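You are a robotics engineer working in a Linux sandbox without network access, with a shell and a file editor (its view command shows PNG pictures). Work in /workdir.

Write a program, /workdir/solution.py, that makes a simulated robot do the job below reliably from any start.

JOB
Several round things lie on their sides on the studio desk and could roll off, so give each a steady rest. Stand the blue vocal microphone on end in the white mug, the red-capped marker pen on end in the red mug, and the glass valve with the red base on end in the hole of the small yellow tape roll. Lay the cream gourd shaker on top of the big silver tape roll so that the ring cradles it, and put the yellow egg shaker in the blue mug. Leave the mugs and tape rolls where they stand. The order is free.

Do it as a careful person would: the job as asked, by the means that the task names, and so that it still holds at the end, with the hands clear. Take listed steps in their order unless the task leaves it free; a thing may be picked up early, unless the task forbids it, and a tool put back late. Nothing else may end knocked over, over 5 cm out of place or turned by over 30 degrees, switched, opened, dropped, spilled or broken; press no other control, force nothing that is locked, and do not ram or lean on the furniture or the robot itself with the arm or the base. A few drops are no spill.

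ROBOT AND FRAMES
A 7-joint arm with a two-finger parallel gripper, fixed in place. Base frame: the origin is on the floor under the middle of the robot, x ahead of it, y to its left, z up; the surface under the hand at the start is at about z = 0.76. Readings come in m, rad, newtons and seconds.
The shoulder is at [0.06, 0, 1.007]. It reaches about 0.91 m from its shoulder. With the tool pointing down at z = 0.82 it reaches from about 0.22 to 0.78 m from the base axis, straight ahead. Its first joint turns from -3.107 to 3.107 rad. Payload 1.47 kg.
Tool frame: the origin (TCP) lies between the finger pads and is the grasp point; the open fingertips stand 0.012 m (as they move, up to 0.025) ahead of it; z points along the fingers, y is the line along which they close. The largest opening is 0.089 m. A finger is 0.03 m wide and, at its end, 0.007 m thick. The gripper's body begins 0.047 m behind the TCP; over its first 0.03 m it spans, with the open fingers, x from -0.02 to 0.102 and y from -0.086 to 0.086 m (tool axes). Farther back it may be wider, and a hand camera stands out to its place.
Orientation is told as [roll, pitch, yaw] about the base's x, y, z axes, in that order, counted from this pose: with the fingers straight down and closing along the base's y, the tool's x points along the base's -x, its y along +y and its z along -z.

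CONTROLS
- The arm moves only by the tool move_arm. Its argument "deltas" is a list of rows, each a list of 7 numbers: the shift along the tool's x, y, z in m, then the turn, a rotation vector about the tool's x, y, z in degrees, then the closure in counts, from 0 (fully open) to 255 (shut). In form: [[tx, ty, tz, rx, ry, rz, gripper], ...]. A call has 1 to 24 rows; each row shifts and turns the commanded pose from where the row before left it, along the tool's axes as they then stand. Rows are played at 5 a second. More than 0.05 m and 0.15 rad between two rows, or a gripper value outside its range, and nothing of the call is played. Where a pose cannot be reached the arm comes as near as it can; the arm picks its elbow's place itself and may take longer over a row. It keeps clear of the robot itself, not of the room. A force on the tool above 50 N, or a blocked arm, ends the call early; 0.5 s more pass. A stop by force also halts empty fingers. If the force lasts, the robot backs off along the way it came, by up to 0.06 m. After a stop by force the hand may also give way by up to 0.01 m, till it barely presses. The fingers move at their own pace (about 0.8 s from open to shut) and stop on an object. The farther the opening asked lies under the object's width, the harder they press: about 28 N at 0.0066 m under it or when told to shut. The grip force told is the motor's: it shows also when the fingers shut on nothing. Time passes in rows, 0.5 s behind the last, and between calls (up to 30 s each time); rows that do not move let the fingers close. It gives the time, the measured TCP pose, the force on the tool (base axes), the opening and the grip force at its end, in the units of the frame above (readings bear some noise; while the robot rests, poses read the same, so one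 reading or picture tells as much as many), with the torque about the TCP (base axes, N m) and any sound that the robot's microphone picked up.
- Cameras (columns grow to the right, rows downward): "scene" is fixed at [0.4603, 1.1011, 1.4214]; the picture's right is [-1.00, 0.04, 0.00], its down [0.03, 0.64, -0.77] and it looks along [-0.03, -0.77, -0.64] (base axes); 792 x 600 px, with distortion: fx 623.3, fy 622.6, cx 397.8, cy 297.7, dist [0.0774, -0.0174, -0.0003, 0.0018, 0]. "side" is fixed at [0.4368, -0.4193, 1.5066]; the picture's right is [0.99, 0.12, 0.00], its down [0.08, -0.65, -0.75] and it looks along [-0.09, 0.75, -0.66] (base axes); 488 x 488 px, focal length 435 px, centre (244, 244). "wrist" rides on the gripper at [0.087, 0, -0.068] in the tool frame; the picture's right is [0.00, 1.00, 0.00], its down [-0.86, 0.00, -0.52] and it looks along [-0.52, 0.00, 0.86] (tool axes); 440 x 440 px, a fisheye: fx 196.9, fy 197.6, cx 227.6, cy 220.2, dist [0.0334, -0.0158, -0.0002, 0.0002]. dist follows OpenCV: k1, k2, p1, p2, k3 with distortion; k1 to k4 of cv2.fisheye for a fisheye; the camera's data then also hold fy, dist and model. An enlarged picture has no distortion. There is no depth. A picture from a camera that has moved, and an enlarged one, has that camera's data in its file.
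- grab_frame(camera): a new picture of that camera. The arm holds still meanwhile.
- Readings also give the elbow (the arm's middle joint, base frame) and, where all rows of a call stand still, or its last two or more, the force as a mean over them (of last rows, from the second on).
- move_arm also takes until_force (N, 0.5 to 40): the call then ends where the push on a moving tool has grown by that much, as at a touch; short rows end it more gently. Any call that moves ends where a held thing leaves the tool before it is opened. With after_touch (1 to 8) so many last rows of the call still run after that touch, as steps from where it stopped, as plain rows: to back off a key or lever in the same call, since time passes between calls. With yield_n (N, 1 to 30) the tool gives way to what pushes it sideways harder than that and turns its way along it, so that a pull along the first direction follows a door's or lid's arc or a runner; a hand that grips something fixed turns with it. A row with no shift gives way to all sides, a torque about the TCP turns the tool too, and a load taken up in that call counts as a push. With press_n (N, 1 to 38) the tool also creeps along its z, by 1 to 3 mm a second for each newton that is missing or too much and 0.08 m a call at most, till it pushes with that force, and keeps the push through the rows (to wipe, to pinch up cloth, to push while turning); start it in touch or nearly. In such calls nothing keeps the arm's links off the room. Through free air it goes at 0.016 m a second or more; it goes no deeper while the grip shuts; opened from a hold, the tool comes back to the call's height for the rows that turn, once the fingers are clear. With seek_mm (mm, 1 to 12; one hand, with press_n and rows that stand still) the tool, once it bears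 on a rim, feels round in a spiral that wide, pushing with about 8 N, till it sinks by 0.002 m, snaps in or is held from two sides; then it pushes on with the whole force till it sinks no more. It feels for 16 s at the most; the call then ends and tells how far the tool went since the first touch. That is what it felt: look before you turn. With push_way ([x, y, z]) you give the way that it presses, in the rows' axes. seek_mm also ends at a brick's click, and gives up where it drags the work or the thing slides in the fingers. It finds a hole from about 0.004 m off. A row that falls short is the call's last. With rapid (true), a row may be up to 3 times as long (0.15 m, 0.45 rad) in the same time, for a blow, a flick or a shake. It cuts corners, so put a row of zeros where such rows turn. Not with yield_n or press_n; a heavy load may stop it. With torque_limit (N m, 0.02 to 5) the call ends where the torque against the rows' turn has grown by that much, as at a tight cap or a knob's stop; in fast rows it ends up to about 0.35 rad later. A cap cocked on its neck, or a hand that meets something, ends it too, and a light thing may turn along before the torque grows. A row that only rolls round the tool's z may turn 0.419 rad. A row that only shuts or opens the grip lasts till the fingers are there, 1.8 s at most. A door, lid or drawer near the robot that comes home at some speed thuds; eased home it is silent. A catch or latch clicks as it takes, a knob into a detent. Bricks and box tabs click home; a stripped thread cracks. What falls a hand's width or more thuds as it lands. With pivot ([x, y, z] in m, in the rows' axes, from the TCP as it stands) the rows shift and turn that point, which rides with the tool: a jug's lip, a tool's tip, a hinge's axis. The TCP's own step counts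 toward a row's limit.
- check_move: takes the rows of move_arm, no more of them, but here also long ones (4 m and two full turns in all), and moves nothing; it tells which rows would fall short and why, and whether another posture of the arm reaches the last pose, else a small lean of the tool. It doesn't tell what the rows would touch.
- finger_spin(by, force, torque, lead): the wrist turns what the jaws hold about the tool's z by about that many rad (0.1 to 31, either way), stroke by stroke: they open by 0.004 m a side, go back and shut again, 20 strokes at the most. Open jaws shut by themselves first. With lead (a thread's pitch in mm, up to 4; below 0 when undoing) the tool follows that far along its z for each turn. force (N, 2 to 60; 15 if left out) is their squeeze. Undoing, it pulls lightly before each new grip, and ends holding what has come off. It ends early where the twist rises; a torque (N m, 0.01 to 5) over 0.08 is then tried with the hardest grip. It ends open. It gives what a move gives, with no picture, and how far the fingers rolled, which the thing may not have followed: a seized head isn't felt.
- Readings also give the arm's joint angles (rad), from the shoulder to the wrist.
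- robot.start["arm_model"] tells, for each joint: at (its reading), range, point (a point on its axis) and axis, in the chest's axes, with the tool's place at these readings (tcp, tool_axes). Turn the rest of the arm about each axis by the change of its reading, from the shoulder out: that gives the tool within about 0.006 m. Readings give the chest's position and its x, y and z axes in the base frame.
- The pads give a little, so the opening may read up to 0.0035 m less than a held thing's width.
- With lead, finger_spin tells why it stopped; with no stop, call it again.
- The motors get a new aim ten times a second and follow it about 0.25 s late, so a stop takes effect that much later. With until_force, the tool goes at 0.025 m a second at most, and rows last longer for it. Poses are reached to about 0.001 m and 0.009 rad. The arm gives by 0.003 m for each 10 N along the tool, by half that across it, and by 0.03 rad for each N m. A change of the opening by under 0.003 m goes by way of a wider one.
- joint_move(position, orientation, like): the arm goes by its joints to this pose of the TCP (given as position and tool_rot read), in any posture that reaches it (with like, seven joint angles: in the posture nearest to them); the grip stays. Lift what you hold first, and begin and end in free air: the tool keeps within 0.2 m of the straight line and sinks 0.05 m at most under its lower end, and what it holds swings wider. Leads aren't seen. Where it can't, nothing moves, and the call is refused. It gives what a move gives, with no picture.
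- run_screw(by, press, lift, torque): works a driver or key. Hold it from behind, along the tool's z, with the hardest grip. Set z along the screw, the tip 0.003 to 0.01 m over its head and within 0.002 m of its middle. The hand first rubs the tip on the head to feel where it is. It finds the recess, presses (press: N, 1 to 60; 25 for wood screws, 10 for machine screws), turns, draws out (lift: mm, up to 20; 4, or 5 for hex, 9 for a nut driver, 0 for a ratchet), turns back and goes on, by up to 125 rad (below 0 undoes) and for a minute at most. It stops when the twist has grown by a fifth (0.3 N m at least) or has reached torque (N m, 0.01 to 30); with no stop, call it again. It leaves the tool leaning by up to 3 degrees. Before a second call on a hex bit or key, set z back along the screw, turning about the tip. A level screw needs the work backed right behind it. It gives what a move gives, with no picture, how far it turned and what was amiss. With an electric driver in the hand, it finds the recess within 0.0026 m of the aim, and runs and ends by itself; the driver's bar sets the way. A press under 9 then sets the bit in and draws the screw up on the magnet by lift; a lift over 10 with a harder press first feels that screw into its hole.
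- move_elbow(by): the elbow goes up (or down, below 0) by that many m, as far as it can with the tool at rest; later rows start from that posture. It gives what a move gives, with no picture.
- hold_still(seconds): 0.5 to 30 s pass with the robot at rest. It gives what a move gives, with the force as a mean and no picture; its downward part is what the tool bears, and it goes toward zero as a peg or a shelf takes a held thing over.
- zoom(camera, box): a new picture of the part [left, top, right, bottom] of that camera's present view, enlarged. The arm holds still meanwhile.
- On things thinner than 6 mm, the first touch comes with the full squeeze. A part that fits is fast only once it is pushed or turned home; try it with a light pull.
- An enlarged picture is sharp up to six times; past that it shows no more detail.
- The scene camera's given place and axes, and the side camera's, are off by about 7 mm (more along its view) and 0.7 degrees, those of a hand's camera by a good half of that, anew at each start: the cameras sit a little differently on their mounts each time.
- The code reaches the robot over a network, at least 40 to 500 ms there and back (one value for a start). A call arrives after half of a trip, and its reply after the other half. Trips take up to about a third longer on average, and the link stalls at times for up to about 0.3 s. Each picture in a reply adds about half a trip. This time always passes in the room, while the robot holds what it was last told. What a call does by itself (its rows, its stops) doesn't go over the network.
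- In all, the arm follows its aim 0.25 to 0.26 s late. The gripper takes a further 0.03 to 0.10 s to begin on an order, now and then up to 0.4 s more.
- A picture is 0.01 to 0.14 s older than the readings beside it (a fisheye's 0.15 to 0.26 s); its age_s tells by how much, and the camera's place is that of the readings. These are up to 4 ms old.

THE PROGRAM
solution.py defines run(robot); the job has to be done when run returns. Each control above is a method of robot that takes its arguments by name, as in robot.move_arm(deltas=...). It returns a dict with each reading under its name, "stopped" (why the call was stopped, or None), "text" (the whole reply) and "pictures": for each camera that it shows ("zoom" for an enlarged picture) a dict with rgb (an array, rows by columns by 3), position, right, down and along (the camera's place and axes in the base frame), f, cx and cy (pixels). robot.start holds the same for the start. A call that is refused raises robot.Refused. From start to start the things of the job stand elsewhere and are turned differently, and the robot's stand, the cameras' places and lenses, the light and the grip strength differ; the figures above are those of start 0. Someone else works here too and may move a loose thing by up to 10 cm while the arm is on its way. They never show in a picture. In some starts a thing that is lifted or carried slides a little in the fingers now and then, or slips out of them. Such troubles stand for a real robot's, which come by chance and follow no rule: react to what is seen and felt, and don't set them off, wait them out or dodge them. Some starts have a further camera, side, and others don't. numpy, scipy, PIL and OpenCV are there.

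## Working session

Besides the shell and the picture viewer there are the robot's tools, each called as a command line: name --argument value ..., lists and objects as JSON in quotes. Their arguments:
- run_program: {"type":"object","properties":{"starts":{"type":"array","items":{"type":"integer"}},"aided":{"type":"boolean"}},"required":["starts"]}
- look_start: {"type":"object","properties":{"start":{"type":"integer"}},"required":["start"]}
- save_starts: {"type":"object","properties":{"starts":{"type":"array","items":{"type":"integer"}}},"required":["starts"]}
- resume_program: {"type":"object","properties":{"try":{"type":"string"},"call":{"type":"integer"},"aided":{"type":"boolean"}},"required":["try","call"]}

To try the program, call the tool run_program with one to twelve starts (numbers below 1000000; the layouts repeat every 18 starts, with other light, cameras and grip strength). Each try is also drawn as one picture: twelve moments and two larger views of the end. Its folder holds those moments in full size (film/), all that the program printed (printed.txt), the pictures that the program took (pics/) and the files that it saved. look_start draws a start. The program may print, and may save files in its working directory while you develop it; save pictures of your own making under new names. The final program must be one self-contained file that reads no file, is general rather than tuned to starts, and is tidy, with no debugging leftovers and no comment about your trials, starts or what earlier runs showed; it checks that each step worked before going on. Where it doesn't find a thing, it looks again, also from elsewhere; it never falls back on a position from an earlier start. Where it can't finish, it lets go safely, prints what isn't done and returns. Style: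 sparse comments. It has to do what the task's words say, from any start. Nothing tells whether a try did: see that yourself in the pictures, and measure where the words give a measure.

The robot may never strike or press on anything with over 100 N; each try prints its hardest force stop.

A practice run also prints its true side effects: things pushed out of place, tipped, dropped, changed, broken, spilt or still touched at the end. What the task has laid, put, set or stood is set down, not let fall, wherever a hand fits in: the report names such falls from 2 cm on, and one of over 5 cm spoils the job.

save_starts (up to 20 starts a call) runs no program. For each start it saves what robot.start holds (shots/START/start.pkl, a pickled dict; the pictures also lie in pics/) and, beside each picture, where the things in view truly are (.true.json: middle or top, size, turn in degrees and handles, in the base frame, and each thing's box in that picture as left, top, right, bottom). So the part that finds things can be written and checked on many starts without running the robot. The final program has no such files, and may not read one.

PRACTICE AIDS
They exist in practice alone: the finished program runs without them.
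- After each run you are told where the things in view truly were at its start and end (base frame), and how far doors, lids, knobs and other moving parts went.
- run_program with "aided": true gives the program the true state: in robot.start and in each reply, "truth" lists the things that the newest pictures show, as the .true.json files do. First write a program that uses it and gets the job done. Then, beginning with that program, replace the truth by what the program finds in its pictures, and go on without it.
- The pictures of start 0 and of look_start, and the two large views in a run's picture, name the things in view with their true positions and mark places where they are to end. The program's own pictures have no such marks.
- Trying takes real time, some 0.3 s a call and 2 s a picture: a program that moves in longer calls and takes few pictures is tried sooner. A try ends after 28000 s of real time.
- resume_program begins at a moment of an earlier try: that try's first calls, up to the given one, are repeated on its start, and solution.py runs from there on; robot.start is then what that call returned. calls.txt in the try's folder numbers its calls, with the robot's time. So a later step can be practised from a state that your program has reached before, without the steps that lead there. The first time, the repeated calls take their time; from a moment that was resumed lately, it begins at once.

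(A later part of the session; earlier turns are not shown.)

```bash
cd /workdir; cat src/a_head.py src/b_shapes.py src/c_vision.py
```

```text
"""Gives the round things on the studio desk a steady rest in the mugs and tape rolls."""
import warnings
from contextlib import suppress
from dataclasses import dataclass, replace
from itertools import islice

import cv2
import numpy as np
from scipy.sparse.csgraph import dijkstra
from scipy.spatial.transform import Rotation

DESK = 0.76
UP = np.array([0.0, 0.0, 1.0])
SHOULDER = np.array([0.06, 0.0, 0.0])
TOOL_DOWN = np.diag([-1.0, 1.0, -1.0])


class Trouble(Exception):
    """A step did not go as planned."""


def norm(v):
    return np.linalg.norm(v, axis=-1)


def unit(v):
    v = np.asarray(v, float)
    return v / np.maximum(norm(v), 1e-12)[..., None]


def dot(a, b):
    return np.sum(a * b, axis=-1)


def level(v):
    return np.asarray(v, float) * [1, 1, 0]


def heading(angle):
    return np.stack([np.cos(angle), np.sin(angle), np.zeros_like(angle)], -1)


def turn(vector):
    return Rotation.from_rotvec(vector).as_matrix()


def angle_between(a, b):
    return np.arccos(np.clip(dot(a, b), -1, 1))


def ramp(x, zero, one):
    return np.clip((x - zero) / (one - zero), 0, 1)


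def tool_axes(z, x):
    z = unit(z)
    x = unit(x - dot(x, z)[..., None] * z)
    return np.stack([x, np.cross(z, x), z], -1)


# ---------------------------------------------------------------- shapes

class Shape:
    """A body of revolution. Its outline lists (height, radius, colour up to the next point), in mm.

    `glass` is the radius of a clear envelope around it.
    """

    def __init__(self, outline, key, rest=0.0, droop=0.0, hollow=False, glass=0.0):
        self.s = np.array([p[0] for p in outline]) / 1000
        self.r = np.array([p[1] for p in outline]) / 1000
        self.colours = np.array([COLOURS.index(p[2]) for p in outline[:-1]])
        self.normals = unit(np.stack([np.diff(self.s), -np.diff(self.r)], -1))
        self.lengths = np.hypot(np.diff(self.s), np.diff(self.r))
        self.foot, self.top, self.radius = self.s.min(), self.s.max(), self.r.max()
        self.bore, self.slender = self.r[-1] if hollow else 0.0, self.top > 3 * self.radius
        self.key, self.rest, self.droop, self.hollow, self.glass = COLOURS.index(key), rest, droop, hollow, glass

    def opaque_at(self, s):
        last = np.argmax(self.s) + 1
        return np.interp(s, self.s[:last], self.r[:last], left=0, right=0)

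    def radius_at(self, s):
        return np.maximum(self.opaque_at(s), self.glass)

    def stations(self, spacing):
        """Points along the outline: their segment, height and radius."""
        counts = np.maximum(1, np.round(self.lengths / spacing)).astype(int)
        i = np.repeat(np.arange(len(counts)), counts)
        t = np.concatenate([(np.arange(n) + 0.5) / n for n in counts])
        return i, self.s[i] + t * np.diff(self.s)[i], self.r[i] + t * np.diff(self.r)[i]

    def lying(self, xy, yaw):
        centre = np.concatenate([xy, np.full(np.shape(yaw) + (1,), DESK + self.rest)], -1)
        if self.hollow:
            return centre, np.broadcast_to(UP, centre.shape)
        return centre, unit(heading(yaw) + self.droop * UP)


COLOURS = ("any", "red", "blue", "navy", "yellow", "cream", "white", "pale", "grey", "dark", "card", "wood")
WOOD = COLOURS.index("wood")
WOOD_TINT = np.float32([1.19, 1, 0.76])


def mug(glaze, rim, key):
    return Shape([(2, 38.5, glaze), (94, 39, rim), (94.1, 35.7, "grey"), (70, 35.5, None)], key, hollow=True)


SHAPES = {
    "red mug": mug("red", "any", "red"),
    "blue mug": mug("navy", "any", "navy"),
    "silver roll": Shape([(0, 57.5, "any"), (48, 57.5, "white"), (48, 40.8, "card"), (48, 38, "card"),
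                          (25, 38, None)], "white", hollow=True),
    "yellow roll": Shape([(0, 31, "yellow"), (19, 31, "yellow"), (19, 20.3, "any"), (19, 17.25, "card"),
                          (9, 17.25, None)], "yellow", hollow=True),
    "white mug": mug("pale", "white", "grey"),
    "microphone": Shape([(-105, 0, "blue"), (-105, 13.5, "blue"), (-102, 15.8, "blue"), (42, 16, "dark"),
                         (43, 17.5, "dark"), (58, 20, "grey"), (74, 24, "grey"), (88, 22, "grey"),
                         (101, 13.5, "grey"), (105.5, 0, None)], "blue", rest=0.0206, droop=0.044),
    "gourd": Shape([(-68, 0, "any"), (-68, 19, "cream"), (-46, 30.5, "cream"), (-20, 34.3, "cream"),
                    (20, 34.3, "cream"), (46, 30.5, "cream"), (68, 19, "any"), (68, 0, None)], "cream", rest=0.035),
    "egg": Shape([(-28, 0, "yellow"), (-27.5, 11.5, "yellow"), (-18, 20, "yellow"), (-4, 22, "yellow"),
                  (16, 17, "yellow"), (26.5, 8, "yellow"), (28, 0, None)], "yellow", rest=0.0215),
    "pen": Shape([(-67.5, 0, "red"), (-67.5, 8.2, "red"), (-59, 8.4, "white"), (20.5, 8.4, "red"),
                  (22, 8.9, "red"), (64, 8.8, "red"), (67.5, 7, "red"), (67.5, 0, None)], "red", rest=0.009),
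    "valve": Shape([(-35.5, 0, "any"), (-35.5, 15.4, "red"), (-13.5, 15.4, "any"), (-13.4, 8, "any"),
                    (27, 8, "dark"), (27.1, 11.5, "dark"), (36, 13, "dark"), (44, 9.5, "dark"), (49, 0, None)],
                   "red", rest=0.0155, glass=0.0153),
}


@dataclass
class Thing:
    name: str
    centre: np.ndarray
    axis: np.ndarray
    score: float = 0.0
    side: tuple = (0.0, 0.0, 1.0)   # the side that was on top as it lay

    @property
    def shape(self):
        return SHAPES[self.name]

    def point(self, s):
        return self.centre + np.multiply.outer(s, self.axis)

    def in_tool(self, p, R):
        return replace(self, centre=(self.centre - p) @ R, axis=self.axis @ R, side=self.side @ R)

    def in_room(self, p, R):
        return replace(self, centre=p + R @ self.centre, axis=R @ self.axis, side=R @ self.side)


# ---------------------------------------------------------------- pictures

class Lens:
    """A camera at one pose. `error` is the correction of its mount: a shift and a turn in its own axes."""

    def __init__(self, data, error):
        self.told = np.array(data["position"], float)
        self.told_axes = Rotation.from_matrix([data["right"], data["down"], data["along"]]).as_matrix()
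        self.focal = np.array([data["f"], data.get("fy", data["f"])])
        self.middle = np.array([data["cx"], data["cy"]])
        self.size = np.array(data["rgb"].shape[1::-1])
        self.dist, self.model, self.error = data.get("dist"), data.get("model"), error

    @property
    def position(self):
        return self.told + self.error[:3] @ self.told_axes

    def project(self, points):
        axes = turn(self.error[3:]).T @ self.told_axes
        x, y, z = np.moveaxis((points - self.position) @ axes.T, -1, 0)
        if self.model == "fisheye":
            r = np.hypot(x, y) + 1e-12
            angle = np.arctan2(r, z)
            gain = angle * np.polyval([*self.dist[::-1], 1], np.minimum(angle, 1.5) ** 2) / r
            x, y = x * gain, y * gain
        else:
            x, y = x / np.maximum(z, 1e-3), y / np.maximum(z, 1e-3)
            if self.dist is not None:
                k1, k2, p1, p2, k3 = self.dist
                r2 = np.minimum(x * x + y * y, 1.5)
                gain = np.polyval([k3, k2, k1, 1], r2)
                x, y = (x * gain + 2 * p1 * x * y + p2 * (r2 + 2 * x * x),
                        y * gain + 2 * p2 * x * y + p1 * (r2 + 2 * y * y))
        return np.stack([x, y], -1) * self.focal + self.middle - 0.5

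    def covers(self, uv, border=2):
        inside = np.all((uv > border) & (uv < self.size - 1 - border), -1)
        if self.model == "fisheye":
            inside &= norm(uv - self.middle) < 0.47 * self.size[0]
        return inside


def colour_maps(rgb):
    """How well each pixel fits each of COLOURS."""
    hue, sat, val = cv2.split(cv2.cvtColor(rgb / 255, cv2.COLOR_RGB2HSV))
    hue = (hue + 60) % 360 - 60
    lit = ramp(val, 0.04, 0.1)
    glare = ramp(val, 0.85, 0.97)
    warm = ramp(hue, 14, 22) * ramp(hue, 75, 65)
    maps = {
        "any": np.ones_like(hue),
        "red": ramp(hue, -35, -20) * ramp(hue - 6 * glare, 21, 13) * ramp(sat + 0.15 * glare, 0.25, 0.5) * lit,
        "blue": ramp(hue, 190, 208) * ramp(hue, 275, 245) * ramp(sat + 0.15 * glare, 0.1, 0.3) * lit,
        "yellow": warm * ramp(hue + 20 * sat, 49, 55) * ramp(sat + 0.15 * glare, 0.42, 0.6) * lit,
        "cream": np.maximum(ramp(hue, 37, 45) * ramp(hue, 110, 80) * ramp(sat, 0.03, 0.1), glare)
        * ramp(sat - 0.15 * glare, 0.5, 0.36) * ramp(val, 0.12, 0.3),
        "white": ramp(sat - 0.15 * glare, 0.3, 0.15) * ramp(val, 0.2, 0.4),
        "grey": ramp(sat, 0.38, 0.22) * lit,
        "dark": np.maximum(ramp(val, 0.55, 0.35), ramp(sat, 0.33, 0.2)) * ramp(sat * val, 0.3, 0.18),
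        "card": np.maximum(warm * ramp(sat, 0.1, 0.22), ramp(val, 0.2, 0.1)),
        "wood": np.maximum(warm * ramp(sat, 0.14, 0.27) * ramp(val, 0.1, 0.22), glare * ramp(hue, 120, 80)),
    }
    cool = ramp(rgb[..., 2] / (rgb[..., 0] + 1), 0.8, 0.95) * ramp(val, 0.42, 0.3) * ramp(val, 0.06, 0.14)
    maps["navy"] = np.maximum(maps["blue"], 0.7 * cool)
    maps["pale"] = ramp(val, 0.18, 0.32) * (1 - np.maximum(maps["navy"], maps["red"]))
    return np.stack([maps[name] for name in COLOURS], -1)


def sample(image, uv):
    return cv2.remap(image, uv.astype(np.float32), None, cv2.INTER_LINEAR, borderMode=cv2.BORDER_REPLICATE)


def lit_like_desk(rgb):
    """How far each pixel is among the picture's bright ones, as the desk is and the floor is not."""
    return ramp(rgb.max(-1) / np.percentile(rgb.max(-1), 95), 0.45, 0.62)


def white_balance(rgb):
    """The gains that take most of a camera's colour cast off the desk's wood."""
    pixels = cv2.blur(rgb.astype(np.float32), (5, 5))[::4, ::4]
    wood = pixels[(lit_like_desk(pixels) == 1) & (pixels.max(-1) < 245) & np.all(np.diff(pixels) < 0, -1)]
    tint = np.median(wood / wood[:, 1:2], 0) if len(wood) > 100 else WOOD_TINT
    return np.clip((WOOD_TINT / tint) ** 0.7, 0.88, 1.15)


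class Picture(Lens):
    def __init__(self, data, error, gains, hides):
        super().__init__(data, error)
        rgb = cv2.GaussianBlur(data["rgb"].astype(np.float32), (0, 0), 0.6)
        self.rgb = np.minimum(rgb * (gains + np.maximum(1 - gains, 0) * (rgb / 255) ** 6), 255)   # glare stays white
        self.maps = np.round(255 * colour_maps(self.rgb)).astype(np.uint8)
        self.hides = hides

    def colour(self, uv, which):
        u, v = np.moveaxis(np.clip(np.round(uv), 0, self.size - 1).astype(int), -1, 0)
        return self.maps[v, u, which] / 255

    def shows(self, points, uv, name=None):
        seen = self.covers(uv)
        seen[seen] = ~self.hides(self.position, points[seen], name)
        return seen


def facing_axes(centre, axis, eye):
    """The directions across the axis, toward the eye and sideways, and the eye's distance and height."""
    height = dot(eye - centre, axis)
    across = eye - centre - height[..., None] * axis + 1e-7
    toward = unit(across)
    return toward, np.cross(axis, toward), norm(across), height


def colour_score(name, centres, axes, picture, hasty=False):
    """For many poses: how well the surface has its colours, whether it is on wood, and how much of it shows."""
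    shape = SHAPES[name]
    toward, side, far, height = facing_axes(centres, axes, picture.position)
    basis, distance = np.stack([axes, toward, side], 1), np.hypot(far, height)
    i, s, r = shape.stations(0.014)
    angles = np.radians(np.arange(0, 360, 30) if shape.hollow else [-35, 0, 35])
    keep = shape.colours[i] > 0
    i, s, r = (np.repeat(a[keep], len(angles)) for a in (i, s, r))
    phi = np.resize(angles, len(i))
    points = centres[:, None] + np.stack([s, r * np.cos(phi), r * np.sin(phi)], -1) @ basis
    facing = shape.normals[i, 0] * (far[:, None] * np.cos(phi) - r) + shape.normals[i, 1] * (height[:, None] - s)
    uv = picture.project(points)
    grazing = 0.05 if shape.hollow else 0.2
    weight = ramp(facing / distance[:, None] - grazing, 0, 0.45) * np.minimum(shape.lengths[i], 0.014)
    weight *= (shape.normals[i, 0] > -0.9) | (
        (shape.top - s) * far[:, None] < -2 * shape.bore * np.cos(phi) * (height[:, None] - shape.top))
    seen = weight * (picture.covers(uv) if hasty else picture.shows(points, uv, name))
    fits = picture.colour(uv, shape.colours[i]) * seen
    inside = np.ones(len(centres))
    for colour in np.unique(shape.colours[i]):
        part = shape.colours[i] == colour
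        inside *= (fits[:, part].sum(1) + 0.002) / (seen[:, part].sum(1) + 0.003)

    if shape.hollow:
        phi = np.radians(np.arange(-100, 101, 20))
        rim = (shape.radius + 0.01) * np.stack([0 * phi, np.cos(phi), np.sin(phi)], -1)
        around = np.concatenate([rim, [[shape.top, -shape.radius - 0.01, 0]]])
    else:
        s = np.linspace(shape.foot + 0.006, shape.top - 0.006, 7)
        r = shape.radius_at(s) + 0.008
        beyond = 0.008 + 0.5 * shape.radius
        around = np.concatenate([np.stack([s, 0 * s, r], -1), np.stack([s, 0 * s, -r], -1),
                                 [[shape.foot - beyond, 0, 0], [shape.top + beyond, 0, 0]] * 2])
    uv = picture.project(centres[:, None] + around @ basis)
    apart = 1 - 0.75 * picture.colour(uv, shape.key).mean(1)
    on_desk = ramp(picture.colour(uv, WOOD).mean(1), -0.1, 0.4)
    share = seen.sum(1) / (weight.sum(1) + 1e-9)
    if shape.slender:   # seen end on from afar, it looks like any round hole
        share *= np.maximum(ramp(far / distance, 0.15, 0.35), ramp(distance, 0.2, 0.17))
    return inside * apart, on_desk, share


def contour(thing, eye, spacing):
    """Points on the edges that an eye sees, the edges' directions, and the colours on their inner side."""
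    shape = thing.shape
    toward, side, far, height = facing_axes(thing.centre, thing.axis, eye)

    def radial(phi):
        return np.outer(np.cos(phi), toward) + np.outer(np.sin(phi), side)

    def facing(i, s, r, phi):
        return shape.normals[i, 0] * (far * np.cos(phi) - r) + shape.normals[i, 1] * (height - s) > 0

    def slope(i, phi):
        return np.outer(shape.normals[i, 0], thing.axis) - shape.normals[i, 1][:, None] * radial(phi)

    parts = []
    i, s, r = shape.stations(spacing)
    cos = (r - shape.normals[i, 1] * (height - s) / np.maximum(shape.normals[i, 0], 1e-6)) / far
    keep = (np.abs(cos) < 0.98) & (shape.normals[i, 0] > 0.1)
    i, s, r, cos = i[keep], s[keep], r[keep], cos[keep]
    for sign in (1, -1):
        phi = sign * np.arccos(cos)
        parts.append((thing.point(s) + r[:, None] * radial(phi), slope(i, phi), -radial(phi), shape.colours[i]))
    for k in range(0 if shape.hollow else 1, len(shape.s) - 1):
        s, r = shape.s[k], shape.r[k]
        phi = np.linspace(0, 2 * np.pi, int(2 * np.pi * r / spacing) + 6, endpoint=False)
        above = facing(k, s, r, phi)
        below = facing(k - 1, s, r, phi) & (k > 0)
        keep = (above | below) if shape.colours[k] != shape.colours[k - 1] else (above != below)
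        upper = above & (~below | (shape.colours[k - 1] == 0))
        phi, i, sign = phi[keep], np.where(upper, k, k - 1)[keep], np.where(upper, 1, -1)[keep]
        parts.append((thing.point(s) + r * radial(phi), radial(phi + np.pi / 2),
                      sign[:, None] * slope(i, phi), shape.colours[i]))
    columns = [np.concatenate(column) for column in zip(*parts)]
    if shape.hollow:
        return columns
    rays = columns[0][:, None] + np.geomspace(0.004, 0.12, 12)[:, None] * unit(eye - columns[0])[:, None]
    s = dot(rays - thing.centre, thing.axis)
    clear = np.all(norm(rays - thing.point(s)) > shape.opaque_at(s) - 0.001, 1)
    return [column[clear] for column in columns]


@dataclass
class Edges:
    points: np.ndarray
    normals: np.ndarray   # how a shift of the point moves its edge, per m
    offsets: np.ndarray   # where the edge was found, in m
    strength: np.ndarray
    pixel: float


def find_edges(thing, picture, reach):
    """Searches across each expected edge, up to `reach` m, for the real one."""
    pixel = norm(thing.centre - picture.position) / picture.focal[0]
    points, tangents, inward, colours = contour(thing, picture.position, max(0.002, 2 * pixel))
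    uv = picture.project(points)
    seen = picture.shows(points, uv, thing.name)
    if seen.sum() < 8:
        return None
    points, tangents, inward, colours, uv = (a[seen] for a in (points, tangents, inward, colours, uv))
    jacobian = (picture.project(points[:, None] + 1e-4 * np.eye(3)) - uv[:, None]) / 1e-4
    along = unit(np.einsum("ni,nij->nj", tangents, jacobian))
    out = along[:, ::-1] * [1, -1]
    out *= np.where(dot(np.einsum("ni,nij->nj", inward, jacobian), out) > 0, -1, 1)[:, None]
    normals = np.einsum("nij,nj->ni", jacobian, out)
    scale = norm(normals)
    width = np.maximum(reach * scale, 1.5)
    steps = np.arange(-int(width.max()) - 4, int(width.max()) + 5)
    line = uv[:, None] + steps[:, None] * out[:, None]
    profile = sum(sample(picture.rgb, line + k * along[:, None]) for k in (-1.5, 0, 1.5)) / 3
    change = np.roll(profile, -1, 1) - np.roll(profile, 1, 1)
    mean = (np.roll(profile, -2, 1) + np.roll(profile, 2, 1)) / 2 + 20
    shade = dot(change, unit(mean))
    # A change of tint counts for more than one of brightness, which may be only a shadow.
    response = np.sqrt(0.25 * shade ** 2 + 4 * np.maximum(norm(change) ** 2 - shade ** 2, 0)) / norm(mean)
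    peak = (response >= np.roll(response, 1, 1)) & (response > np.roll(response, -1, 1))
    inner = picture.colour(line - 2.5 * out[:, None], colours[:, None])
    strength = response / (response + 0.06) * (0.4 + 0.6 * inner) * peak * (np.abs(steps) <= width[:, None] + 0.5)
    best = np.argmax(strength * (1 - 0.5 * np.minimum(np.abs(steps) / width[:, None], 1)), 1)
    best = np.clip(best, 1, len(steps) - 2)
    rows = np.arange(len(points))
    a, b, c = (response[rows, best + k] for k in (-1, 0, 1))
    offsets = steps[best] + np.clip(0.5 * (c - a) / np.maximum(2 * b - a - c, 1e-9), -0.5, 0.5)
    return Edges(points, normals / scale[:, None], offsets / scale, strength[rows, best], pixel)


def robust_solve(rows, offsets, strength, noise, spread, reach, shift=0.0):
    """Least squares that discounts stray edges; the unknowns have a prior of `spread` around -shift."""
    x = np.zeros(rows.shape[1])
    for scale in (1.0, 0.6, 0.35, 0.25):
        tolerance = np.maximum(scale * reach, noise)
        weight = strength ** 2 / (1 + ((offsets - rows @ x) / tolerance) ** 2) ** 2 / (3 * tolerance) ** 2
        x = np.linalg.solve((rows.T * weight) @ rows + np.diag(spread ** -2.0),
                            rows.T @ (weight * offsets) - shift / spread ** 2)
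    return x


def edge_noise(edges):
    return np.full(len(edges.points), 0.0003 + 0.5 * edges.pixel)


ON_DESK = (np.eye(3), np.array([0.03, 0.03, 1e-5, 1e-5, 1e-5, 0.5]))


def fit(thing, pictures, reach, freedom=ON_DESK):
    """Moves a thing's outline onto the edges in the pictures. `freedom`: axes, and spreads along and about them."""
    basis, spread = freedom
    shift = np.zeros(6)
    for span in np.geomspace(reach, 0.0012, 6):
        found = [e for e in (find_edges(thing, picture, span) for picture in pictures) if e]
        if not found:
            break
        points, normals, offsets, strength = (np.concatenate([getattr(e, field) for e in found])
                                              for field in ("points", "normals", "offsets", "strength"))
        rows = np.hstack([normals @ basis, np.cross(points - thing.centre, normals) @ basis])
        noise = np.concatenate([edge_noise(e) for e in found])
        step = robust_solve(rows, offsets, strength, noise, spread, span, shift)
        shift += step
        thing = replace(thing, centre=thing.centre + basis @ step[:3], axis=turn(basis @ step[3:]) @ thing.axis)
    return replace(thing, score=match(thing, pictures))


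def best_views(scores, seen):
    """The mean score of the two best views, in rows; glare or shade may spoil the others."""
    order = np.argsort(-scores, 0)
    scores, seen = np.take_along_axis(scores, order, 0), np.take_along_axis(seen, order, 0)
    weight = seen * (0.1 + np.clip((2 - np.cumsum(seen, 0)) / (seen + 1e-9) + 1, 0, 1))
    return np.sum(weight * scores, 0) / np.maximum(weight.sum(0), min(0.4 * len(seen), 2))


def match(thing, pictures):
    """From 0 to 1: how well the pictures show this thing at this pose."""
    slack = 0.0014 if thing.name == "gourd" else 0.0005
    scores, seen = np.zeros((2, len(pictures)))
    for k, picture in enumerate(pictures):
        colour, _, share = colour_score(thing.name, thing.centre[None], thing.axis[None], picture)
        edges = share[0] > 0.15 and find_edges(thing, picture, slack + 0.001)
        if edges:
            near = np.exp(-0.5 * (edges.offsets / (slack + 0.6 * edges.pixel)) ** 2)
            # Only the valve's dome tells how it leans, and it has few edges.
            dome = (thing.name == "valve") & ((edges.points - thing.centre) @ thing.axis > 0.026)
            sharp = np.average(near * ramp(edges.strength, 0.15, 0.55), weights=1 + 3 * dome)
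            scores[k], seen[k] = sharp * colour[0] ** 0.35, share[0]
    return float(0.6 * best_views(scores, seen) + 0.4 * np.max(scores * ramp(seen, 0.1, 0.6), initial=0))


def strongest(points, scores, count, apart):
    """Indices of the best points that lie apart from each other."""
    scores, chosen = scores.copy(), []
    while len(chosen) < count and scores.size and scores.max() > 0:
        chosen.append(np.argmax(scores))
        scores[norm(points - points[chosen[-1]]) < apart] = 0
    return chosen


def grid(low, high, step):
    return np.stack(np.meshgrid(*(np.arange(a, b, step) for a, b in zip(low, high)), indexing="ij"), -1)


def best_poses(name, centres, axes, pictures, freedom, count):
    """Fits the most promising of many poses to the pictures, best first."""
    def promise(rows, hasty):
        colour, on_desk, seen = np.transpose([colour_score(name, centres[rows], axes[rows], picture, hasty)
                                              for picture in pictures], (1, 0, 2))
        return best_views(colour * (on_desk if freedom is ON_DESK else 1), seen)

    rows, places = np.arange(len(centres)), np.hstack([centres, 0.025 * axes])
    size = min(SHAPES[name].radius, 0.02)
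    if len(rows) > 600:
        scores = np.concatenate([promise(part, True) for part in np.array_split(rows, len(rows) // 3000 + 1)])
        rows = np.array(strongest(places, scores, 400, 0.4 * size), int)
    picks = strongest(places[rows], promise(rows, False), count, size) if len(rows) else []
    found, reach = [], max(0.008, 0.35 * SHAPES[name].radius)
    for k in rows[picks]:
        found.append(fit(Thing(name, centres[k], axes[k]), pictures, reach, freedom))
        if len(found) > 1 and max(thing.score for thing in found) > 0.5:
            break
    found.sort(key=lambda thing: -thing.score)
    again = [fit(thing, pictures, reach, freedom) for thing in found[:2] if 0.15 < found[0].score < 0.5]
    return sorted(found + again, key=lambda thing: -thing.score)


def search(name, pictures, middle, span, free=None):
    """Where this thing may rest on the desk, best first. `free` tells which points it can take up."""
    shape = SHAPES[name]
    xy = grid(middle[:2] - span, middle[:2] + span, 0.007 if shape.radius > 0.03 else 0.005).reshape(-1, 2)
    xy = xy[(norm(xy - middle[:2]) < span) & (norm(xy) > 0.15) & (norm(xy) < 1.05)]
    i, s, _ = shape.stations(0.002)
    key = np.median(s[shape.colours[i] == shape.key])
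    cells, _ = shape.lying(xy, np.zeros(len(xy)))
    votes, views = np.zeros((2, len(xy)))
    for picture in pictures:
        points = cells
        if shape.hollow:
            out = 0.0 if shape.key == COLOURS.index("grey") else shape.radius - 0.006
            points = cells + key * UP + out * unit(level(picture.position - cells))
        uv = picture.project(points)
        views += picture.covers(uv)
        votes += picture.covers(uv) * picture.colour(uv, shape.key) * near_desk(picture, uv)
    use = np.flatnonzero(votes > 0.28 * np.maximum(views, 1))
    yaws = np.radians([0] if shape.hollow else np.arange(0, 180 if name == "gourd" else 360,
                                                         20 if shape.radius > 0.021 > shape.top / 4 else 10))
    use = use[np.argsort(-votes[use])[:30000 // len(yaws)]]
    centres, axes = shape.lying(np.repeat(xy[use], len(yaws), 0), np.tile(yaws, len(use)))
    if not shape.hollow:
        centres = centres - key * level(axes)
    keep = free(centres) if free else slice(None)
    return best_poses(name, centres[keep], axes[keep], pictures, ON_DESK, int(3 + 12 * span))


def near_desk(picture, uv):
    size = int(0.1 * picture.focal[0] / max(picture.position[2] - DESK, 0.1)) | 1
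    u, v = np.clip(np.round(uv), 0, picture.size - 1).astype(int).T
    return cv2.blur(picture.maps[..., WOOD], (size, size))[v, u] > 25


def calibrate(sightings, spreads, loose=0.03):
    """Corrects the cameras' mounts so that all pictures agree on where the rings stand.

    `sightings` pairs pictures with the rings as they appear in them; `spreads` lists (error, its spread).
    """
    rings = {ring.name: ring for _, ring in sightings}
    column = {name: 2 * k for k, name in enumerate(rings)}
    column.update({id(error): 2 * len(rings) + 6 * k for k, (error, _) in enumerate(spreads)})
    spread = np.concatenate([np.full(2 * len(rings), loose)] + [s for _, s in spreads])
    for reach in (0.04, 0.008, 0.003, 0.0015, 0.0012):
        parts = []
        for picture, ring in sightings:
            seen = ring if reach > 0.01 else rings[ring.name]
            edges = find_edges(seen, picture, min(reach, 0.003))
            if not edges:
                continue
            rows = np.zeros((len(edges.points), len(spread)))
            k, c = column[ring.name], column[id(picture.error)]
            rows[:, k:k + 2] = edges.normals[:, :2]
            rows[:, c:c + 3] = -edges.normals @ picture.told_axes.T
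            rows[:, c + 3:c + 6] = -np.cross(edges.points - picture.position, edges.normals) @ picture.told_axes.T
            parts.append((rows, edges.offsets + edges.normals @ (seen.centre - rings[ring.name].centre),
                          edges.strength, edge_noise(edges)))
        shift = np.concatenate([np.zeros(2 * len(rings))] + [error for error, _ in spreads])
        step = robust_solve(*map(np.concatenate, zip(*parts)), spread, reach, shift)
        for name, ring in rings.items():
            rings[name] = replace(ring, centre=ring.centre + [*step[column[name]:column[name] + 2], 0])
        for error, _ in spreads:
            error += step[column[id(error)]:column[id(error)] + 6]
    return rings
```

```bash
cd /workdir; cat src/d_room.py src/e_body.py src/g_arm.py src/h_eyes.py
```

```text
# ---------------------------------------------------------------- the desk and what stands on it

# The gooseneck lamp and the end of the desk that it is clamped to, measured from the foot of its neck.
LAMP_FOOT = np.array([[0.042, -0.018], [0.042, 0.02], [-0.03, 0.02], [-0.03, -0.018]])
DESK_END = np.array([[0.74, 0.112], [0.042, 0.112], [-0.024, -0.019], [-0.075, -0.144], [-0.2, -0.52],
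                     [0.74, -0.52]])
LAMP_NECK = np.array([[0.03, 0, 0.015], [0, 0, 0.02], [0.011, -0.003, 0.16], [0.034, -0.01, 0.23],
                      [0.075, -0.022, 0.305], [0.115, -0.033, 0.335], [0.15, -0.043, 0.32], [0.151, -0.043, 0.29]])
LAMP_SPOT = np.array([0.2, -0.06, 0.0])
CELL = 0.005
MAP_LOW, MAP_HIGH = np.array([-0.4, -1.0]), np.array([1.3, 1.2])
CLUTTER_HEIGHT = 0.055


def wood_map(pictures):
    """The desk's plane from above: 1 where the pictures show wood, -1 where not, 0 where they don't tell."""
    xy = grid(MAP_LOW, MAP_HIGH, CELL)
    points = np.concatenate([xy, np.full(xy.shape[:2] + (1,), DESK)], -1)
    total, count = np.zeros(xy.shape[:2]), np.zeros(xy.shape[:2])
    for picture in pictures:
        uv = picture.project(points)
        weight = picture.shows(points, uv) * ramp(sample(picture.rgb.min(-1), uv), 225, 190)
        total += weight * ((0.9 + 1.1 * sample(lit_like_desk(picture.rgb), uv)) * picture.colour(uv, WOOD) - 1)
        count += weight
    return (total / np.maximum(count, 0.5)).astype(np.float32)


def find_lamp(wood):
    """The place and the axes of the gooseneck lamp, or None."""
    def best_fit(stride, yaws):
        cell, chart = stride * CELL, cv2.blur(wood, (stride, stride))[::stride, ::stride]
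        half = int(0.9 / cell)
        offsets = cell * grid([-half] * 2, [half + 1] * 2, 1)
        fits = []
        for yaw in yaws:
            axes = turn(yaw * UP)[:2, :2]
            top, foot = (cv2.fillPoly(np.zeros(offsets.shape[:2], np.float32), [np.round(
                16 * (outline @ axes.T / cell + half))[:, ::-1].astype(np.int32)], 1, shift=4)
                for outline in (DESK_END, LAMP_FOOT))
            edge, beyond = (cv2.blur(top, (int(size / cell) | 1,) * 2) for size in (0.07, 0.4))
            pattern = (top - edge - 0.3 * beyond * (1 - top)) * (offsets @ axes[:, 1] > -0.35) * (1 - foot)
            pattern -= 0.8 * foot * top
            scores = cv2.filter2D(chart, -1, pattern / np.abs(pattern).sum(), borderType=cv2.BORDER_CONSTANT)
            place = MAP_LOW + cell * np.array(np.unravel_index(np.argmax(scores), scores.shape))
            fits.append((scores.max(), yaw, *place))
        return max(fits)

    _, yaw, _, _ = best_fit(3, np.radians(np.arange(0, 360, 3)))
    score, yaw, x, y = best_fit(1, yaw + np.radians(np.arange(-3, 3.1, 0.75)))
    return (np.array([x, y, DESK]), turn(yaw * UP)) if score > 0.35 else None


def find_handle(mug, pictures):
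    """The direction in which a mug's handle points: it shows as a narrow arc that differs from both its sides."""
    ways = heading(np.radians(np.arange(0, 360, 4)))[:, None]
    angles = np.radians(np.linspace(-55, 80, 10))[:, None]
    points = mug.centre + (0.045 + 0.026 * np.cos(angles)) * ways + (0.051 + 0.027 * np.sin(angles)) * UP
    tangents = np.gradient(points, axis=1)
    scores = np.zeros(len(ways))
    for picture in pictures:
        across = 0.01 * unit(np.cross(tangents, points - picture.position))
        tint = np.log(picture.rgb + 20)
        tint -= 0.85 * tint.mean(-1, keepdims=True)
        middle, left, right = (sample(tint, picture.project(points + k * across)) for k in (0, 1, -1))
        ridge = np.sqrt(np.maximum(dot(middle - left, middle - right), 0))
        scores += np.mean((ramp(ridge, 0.012, 0.12) - 0.3) * picture.shows(points, picture.project(points)), 1)
    return ways[np.argmax(scores + 0.5 * (np.roll(scores, 1) + np.roll(scores, -1))), 0]


def segment_distance(points, a, b):
    t = np.clip(dot(points - a, b - a) / dot(b - a, b - a), 0, 1)
    return norm(points - a - t[..., None] * (b - a))


def box_distance(across, along):
    return np.hypot(np.maximum(across, 0), np.maximum(along, 0)) + np.minimum(np.maximum(across, along), 0)


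def thing_distance(points, thing):
    shape = thing.shape
    s = dot(points - thing.centre, thing.axis)
    r = norm(points - thing.point(s))
    along = np.maximum(shape.foot - s, s - shape.top)
    if shape.hollow:
        return box_distance(np.maximum(shape.bore - r, r - shape.radius), along)
    return box_distance(r - shape.radius_at(np.clip(s, shape.foot + 0.001, shape.top - 0.001)), along)


class Room:
    """What is known of the desk top."""

    def __init__(self):
        self.things, self.handles = {}, {}
        self.lamp = self.clutter = self.inland = None

    def map_clutter(self, wood):
        """Notes the desk's extent, and whatever else than the job's things covers it."""
        def disc(size):
            return cv2.getStructuringElement(cv2.MORPH_ELLIPSE, (size, size))

        xy = grid(MAP_LOW, MAP_HIGH, CELL)
        solid = cv2.morphologyEx(((wood > 0.2) & (norm(xy) < 1.15)).astype(np.uint8), cv2.MORPH_OPEN, disc(7))
        outlines, _ = cv2.findContours(solid, cv2.RETR_EXTERNAL, cv2.CHAIN_APPROX_SIMPLE)
        top = cv2.fillPoly(np.zeros_like(solid), [cv2.convexHull(max(outlines, key=cv2.contourArea))], 1)
        covered = (wood < -0.4) & (cv2.erode(top, disc(5)) > 0)
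        for thing in self.things.values():
            shape = thing.shape
            points = np.concatenate([xy, np.full(xy.shape[:2] + (1,), thing.centre[2])], -1)
            covered &= (norm(points - thing.centre) > shape.radius + 0.012 if shape.hollow
                        else thing_distance(points, thing) > 0.008)
        covered = cv2.morphologyEx(covered.astype(np.uint8), cv2.MORPH_CLOSE, disc(3))
        covered = cv2.morphologyEx(covered, cv2.MORPH_OPEN, disc(7))
        self.clutter = CELL * (cv2.distanceTransform(1 - covered, cv2.DIST_L2, 5) - 0.5)
        self.inland = CELL * np.subtract(*(cv2.distanceTransform(part, cv2.DIST_L2, 5) for part in (top, 1 - top)))

    @staticmethod
    def look_up(chart, points):
        i, j = np.moveaxis(np.clip(np.round((points[..., :2] - MAP_LOW) / CELL), 0,
                                   np.array(chart.shape) - 1).astype(int), -1, 0)
        return chart[i, j]

    def distance(self, points, skip=()):
        """From each point to the nearest obstacle, other than the desk top and the things named in `skip`."""
        gaps = [box_distance(norm(level(points) - SHOULDER) - 0.09, points[..., 2] - 1.07)]
        for name, thing in self.things.items():
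            if name in skip:
                continue
            gaps.append(thing_distance(points, thing))
            if name in self.handles:
                grip = thing.centre + 0.056 * self.handles[name]
                gaps.append(segment_distance(points, grip + 0.035 * UP, grip + 0.065 * UP) - 0.021)
        if self.clutter is not None:
            gaps.append(box_distance(self.look_up(self.clutter, points), points[..., 2] - DESK - CLUTTER_HEIGHT))
        if self.lamp is not None:
            local = (points - self.lamp[0]) @ self.lamp[1]
            gaps += [segment_distance(local, a, b) - 0.018 - 0.025 * b[2] for a, b in zip(LAMP_NECK, LAMP_NECK[1:])]
            cabinet = box_distance(local @ [0.98, -0.2, 0] + 0.04, local @ [0.2, 0.98, 0] - 0.125)
            gaps += [box_distance(cabinet, 0.29 - local[..., 2]),   # the loudspeaker behind the desk,
                     local @ [0.93, -0.37, 0] + 0.13,               # its stand,
                     box_distance(local[..., 0] - 0.05, local[..., 1] + 0.48)]   # and the screen
        return np.min(gaps, 0)

    def hides(self, eye, points, name):
        """Which of the points lie behind other things than the named one."""
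        hidden = np.zeros(len(points), bool)
        ray = points - eye
        for thing in self.things.values():
            shape = thing.shape
            if thing.name == name:
                continue
            if shape.hollow:
                start = level(eye - thing.centre)
                a, b = dot(level(ray), ray) + 1e-12, ray @ start
                for radius, sign in ((shape.radius, -1), (shape.bore, -1), (shape.radius, 1)):
                    root = b * b - a * (start @ start - radius ** 2)
                    t = (sign * np.sqrt(np.abs(root)) - b) / a
                    hidden |= (root > 0) & (t > 0) & (t < 1) & (eye[2] + t * ray[:, 2] < DESK + shape.top)
            else:
                radius = shape.radius_at(0.0)
                hidden |= rod_hides(thing.point(shape.foot + radius), thing.point(shape.top - radius), radius, eye, ray)
        return hidden


def rod_hides(a, b, radius, eye, ray):
    """Which of the rays from the eye pass through a rod with round ends."""
    across = (b - a) - (ray @ (b - a) / dot(ray, ray))[:, None] * ray
    nearest = a - eye + np.clip(across @ (eye - a) / (dot(across, across) + 1e-12), 0, 1)[:, None] * (b - a)
    t = dot(nearest, ray) / dot(ray, ray)
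    return (t > 0) & (t < 1) & (norm(nearest - t[:, None] * ray) < radius)


# ---------------------------------------------------------------- the robot's body

WIDEST = 0.0887
PAD_HALF, PAD_LENGTH = 0.015, 0.038
CAMERA = np.array([0.087, 0.0, -0.068])
HAND_BALLS = np.array(
    [[0, y, -0.067, 0.02] for y in (-0.03, 0, 0.03)] + [[0, y, -0.095, 0.027] for y in (-0.024, 0.024)]
    + [[0, y, -0.13, 0.036] for y in (-0.014, 0.014)] + [[0, 0, z, 0.041] for z in (-0.17, -0.21, -0.25)]
    + [[-0.039, 0, z, 0.021] for z in (-0.092, -0.108)] + [[0, -0.042, -0.162, 0.015]]
    + [[0.06, 0, -0.105, 0.012], [0.09, 0, -0.078, 0.022]])
# Along the forearm from the wrist, along the wrist's hinge, and radius.
FOREARM_BALLS = np.array([[0, 0.022, 0.043], [0, -0.046, 0.043], [-0.055, -0.062, 0.031], [-0.1, -0.048, 0.031],
                          [-0.145, -0.008, 0.047], [-0.19, 0, 0.046], [-0.24, 0, 0.046], [-0.29, 0, 0.05]])


def fingertip(width):
    """How far the fingertips stand ahead of the TCP at this opening."""
    return np.sqrt(0.055 ** 2 - (width / 2 - 0.009) ** 2) - 0.03


def finger_balls(width):
    one = np.array([[x, 0.0038, -d, 0.0038] for x in (-0.0122, 0, 0.0122) for d in (0.0038, 0.014, 0.025, 0.036)]
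                   + [[0, 0.0075, -d, 0.007] for d in (0.015, 0.027, 0.038)]
                   + [[0, 0.009, -0.046, 0.009], [0, 0.019, -0.056, 0.01], [0, 0.031, -0.072, 0.011]])
    one += [0, width / 2, fingertip(width), 0]
    return np.vstack([one, one * [1, -1, 1, 1]])


def thing_balls(thing):
    shape = thing.shape
    inset = min(shape.radius, 0.012)
    s = np.linspace(shape.foot + inset, shape.top - inset, 10)
    return np.column_stack([thing.point(s), shape.radius_at(s)])


def hand_hides(p, R, width, eye, points):
    """Which of the points the hand covers for this eye."""
    tip, y = fingertip(width), width / 2
    boxes = [((-0.021, -0.052, -0.1), (0.021, 0.052, -0.045)), ((-0.057, -0.052, -0.3), (0.04, 0.052, -0.08))]
    for side in (1, -1):
        boxes += [((-0.017, side * y, tip - 0.05), (0.017, side * (y + 0.016), tip + 0.001)),
                  ((-0.014, side * (y - 0.003), tip - 0.09), (0.014, side * (y + 0.042), tip - 0.04))]
    eye, points = (eye - p) @ R, (points - p) @ R
    if norm(eye) > 0.2:
        boxes.append(((0.04, -0.015, -0.12), (0.11, 0.015, -0.06)))
    hidden = np.zeros(len(points), bool)
    for box in np.array(boxes):
        t = (box[:, None] - eye) / (points - eye + 1e-12)
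        first, last = t.min(0).max(-1), t.max(0).min(-1)
        hidden |= (first < last) & (first > 0) & (first < 1)
    return hidden


class Chain:
    """The arm's kinematics, for many postures at once."""

    def __init__(self, start):
        model, chest = start["arm_model"], np.array(start["chest position"])
        self.at, self.axes = np.array(model["at"]), unit(model["axis"])
        self.low, self.high = np.array(model["range"]).T + [[0.08], [-0.08]]
        self.low[3] = 0.6   # short of a straight elbow
        self.points, self.tcp = model["point"] + chest, model["tcp"] + chest
        self.tool = Rotation.from_matrix(np.transpose(model["tool_axes"])).as_matrix()
        self.skews = np.cross(np.eye(3), self.axes[:, None])

    def forward(self, q):
        """The TCP, the tool's axes, and a point and the axis of each joint."""
        R, shift = np.tile(np.eye(3), (len(q), 1, 1)), 0
        points, axes = np.empty((2, len(q), 7, 3))
        for i, (angle, skew) in enumerate(zip((q - self.at).T[..., None, None], self.skews)):
            points[:, i], axes[:, i] = R @ self.points[i] + shift, R @ self.axes[i]
            R = R @ (np.eye(3) + np.sin(angle) * skew + (1 - np.cos(angle)) * (skew @ skew))
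            shift = points[:, i] - R @ self.points[i]
        return R @ self.tcp + shift, R @ self.tool, points, axes

    def inverse(self, p, R, near=None):
        """Postures with the elbow up that reach the poses, and which of them do."""
        if near is None:
            wrist = p - 0.25 * R[:, :, 2]
            q = np.tile([0, 0.2, 0, 1.6, 0, 1.3, 0.0], (len(p), 1))
            q[:, 0] = np.arctan2(wrist[:, 1], wrist[:, 0] - 0.06)
            seeded = self.forward(q)[1]
            q[:, 6] = np.arctan2(dot(R[:, :, 0], seeded[:, :, 1]) - dot(R[:, :, 1], seeded[:, :, 0]),
                                 dot(R[:, :, 0], seeded[:, :, 0]) + dot(R[:, :, 1], seeded[:, :, 1]))
        else:
            q = np.array(near)
        for _ in range(30 if near is None else 10):
            tcp, tool, points, axes = self.forward(q)
            miss = np.hstack([p - tcp, 0.3 * Rotation.from_matrix(R @ tool.swapaxes(1, 2)).as_rotvec()])
            columns = np.concatenate([np.cross(axes, tcp[:, None] - points), 0.3 * axes], 2)
            rows = columns.swapaxes(1, 2)
            drift = (-0.15 * q * np.eye(7)[2] * (near is None))[..., None]
            step = (drift + columns @ np.linalg.solve(rows @ columns + 2e-4 * np.eye(6),
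                                                      miss[..., None] - rows @ drift))[..., 0]
            q = q + step / np.maximum(1, np.abs(step).max(1, keepdims=True) / 0.3)
            q[:, :6] = np.clip(q[:, :6], self.low[:6], self.high[:6])
        if near is None:
            q[:, 6] = (q[:, 6] + np.pi) % (2 * np.pi) - np.pi
        return q, (norm(miss) < 0.002) & (q[:, 6] > self.low[6]) & (q[:, 6] < self.high[6]) & (q[:, 5] < 2.65)

    @staticmethod
    def strain(q):
        """A cost for postures that leave the arm little freedom."""
        return (2 * ramp(q[:, 3], 1.0, 0.6) ** 2 + ramp(q[:, 3], 2.7, 3.1) + 2 * ramp(np.abs(q[:, 6]), 2.5, 3.0)
                + ramp(q[:, 5], 0.45, 0.0) + ramp(q[:, 5], 2.3, 2.7) + ramp(np.abs(q[:, 4]), 1.6, 2.6)
                + ramp(np.abs(q[:, 2]), 0.3, 1.3))

    def balls(self, q, riding):
        """Centres and radii of balls that fill the forearm and the wrist, followed by those riding on the tool."""
        tcp, tool, points, axes = self.forward(q)
        wrist = points[:, 5, None]
        forearm = wrist + FOREARM_BALLS[:, :2] @ axes[:, 4:6]
        cover = (wrist + tcp[:, None] - [[0.26], [0.2]] * tool[:, None, :, 2]) / 2 + 0.012 * axes[:, 5, None]
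        centres = np.concatenate([forearm, cover, points[:, 3, None],
                                  tcp[:, None] + riding[:, :3] @ tool.swapaxes(1, 2)], 1)
        return centres, np.concatenate([FOREARM_BALLS[:, 2], [0.043, 0.04, 0.06], riding[:, 3]])


# ---------------------------------------------------------------- moving

class Arm:
    def __init__(self, robot):
        self.robot, self.chain, self.closure = robot, Chain(robot.start), 0
        self.note(robot.start)

    def note(self, reply):
        self.p = np.array(reply["position"])
        self.R = Rotation.from_euler("xyz", reply["tool_rot"]).as_matrix() @ TOOL_DOWN
        self.q, self.width, self.force = np.array(reply["joint angles"]), reply["grip_width"], reply["force"]

    def order(self, control, **arguments):
        try:
            reply = control(**arguments)
        except self.robot.Refused as refusal:
            return str(refusal)
        self.note(reply)
        return reply["stopped"]

    def follow(self, poses, **options):
        """Moves through poses that lie close together; tells why, if it stopped early."""
        for first in range(0, len(poses), 24):
            part = poses[first:first + 24]
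            rows = [[*((p1 - p0) @ R0).tolist(), *Rotation.from_matrix(R0.T @ R1).as_rotvec(degrees=True).tolist(),
                     self.closure] for (p0, R0), (p1, R1) in zip([(self.p, self.R)] + part, part)]
            stopped = self.order(self.robot.move_arm, deltas=rows, **options)
            if stopped or norm(self.p - part[-1][0]) > 0.012:
                return stopped or "fell short"
        return None

    def line(self, p, R=None, step=0.03, **options):
        shift, twist = p - self.p, Rotation.from_matrix(np.eye(3) if R is None else R @ self.R.T).as_rotvec()
        count = int(max(norm(shift) / step, norm(twist) / max(3.5 * step, 0.02))) + 1
        return self.follow([(self.p + t * shift, turn(t * twist) @ self.R) for t in np.arange(1, count + 1) / count],
                           **options)

    def settle(self, p, R):
        """Goes to a pose nearby, and then takes out what the arm fell short by."""
        for _ in range(3):
            stopped = self.line(p, R, step=0.005, until_force=10)
            if stopped or (norm(p - self.p) < 0.001 and np.abs(R - self.R).max() < 0.008):
                return stopped
        return None

    def jump(self, goal):
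        """Lets the arm go to a posture by its joints; where it refuses, leads the tool along the same way."""
        p, R = self.chain.forward(np.linspace(self.q, goal, int(np.abs(goal - self.q).sum() / 0.045) + 2))[:2]
        with warnings.catch_warnings(action="ignore"):   # a level tool has no unique roll and yaw
            angles = Rotation.from_matrix(R[-1] @ TOOL_DOWN).as_euler("xyz")
        try:
            reply = self.robot.joint_move(position=p[-1].tolist(), orientation=angles.tolist(), like=goal.tolist())
        except self.robot.Refused:
            return self.follow(list(zip(p[1:], R[1:])))
        self.note(reply)
        return reply["stopped"]

    def press_down(self, **options):
        return self.order(self.robot.move_arm, deltas=[[0, 0, 0, 0, 0, 0, self.closure]] * 6,
                          push_way=(-UP @ self.R).tolist(), **options)

    def fingers(self, width):
        self.closure = int(np.clip((WIDEST - width) / 0.000348, 0, 255))
        self.order(self.robot.move_arm, deltas=[[0, 0, 0, 0, 0, 0, self.closure]])

    def rest(self, seconds=0.5):
        self.order(self.robot.hold_still, seconds=seconds)


# ---------------------------------------------------------------- looking

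class Eyes:
    def __init__(self, arm, room):
        self.arm, self.room = arm, room
        shown = arm.robot.start["pictures"]
        self.errors = {camera: np.zeros(6) for camera in shown}
        self.gains = {camera: white_balance(data["rgb"]) for camera, data in shown.items()}
        self.fixed = [camera for camera in shown if camera != "wrist"]
        self.latest = {camera: self.develop(camera, data) for camera, data in shown.items()}

    def develop(self, camera, data):
        p, R, width = self.arm.p, self.arm.R, self.arm.width
        joints = self.arm.chain.forward(self.arm.q[None])[2][0]
        links = [joints[1], joints[3], joints[5], p - 0.2 * R[:, 2]] if camera != "wrist" else []

        def hides(eye, points, name):
            hidden = hand_hides(p, R, width, eye, points) | self.room.hides(eye, points, name)
            for a, b in zip(links, links[1:]):
                hidden |= rod_hides(a, b, 0.06, eye, points - eye)
            return hidden

        return Picture(data, self.errors[camera], self.gains[camera], hides)

    def frame(self, camera):
        if camera == "wrist":
            self.arm.rest()   # its pictures lag behind
        self.latest[camera] = self.develop(camera, self.arm.robot.grab_frame(camera=camera)["pictures"][camera])
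        return self.latest[camera]

    def close_ups(self, cameras, point, radius):
        """Enlarged pictures of the space around a point; the wrist camera must not have moved since its frame."""
        pictures = []
        for camera in cameras:
            lens = self.latest[camera]
            uv = lens.project(point)
            half = np.clip(lens.focal[0] * radius / norm(point - lens.position), lens.size[0] / 12, lens.size[1] / 3)
            if lens.covers(uv):
                uv = np.clip(uv, half, lens.size - half)
                try:
                    reply = self.arm.robot.zoom(camera=camera, box=[*(uv - half).tolist(), *(uv + half).tolist()])
                except self.arm.robot.Refused:
                    continue
                pictures.append(self.develop(camera, reply["pictures"]["zoom"]))
        return pictures
```

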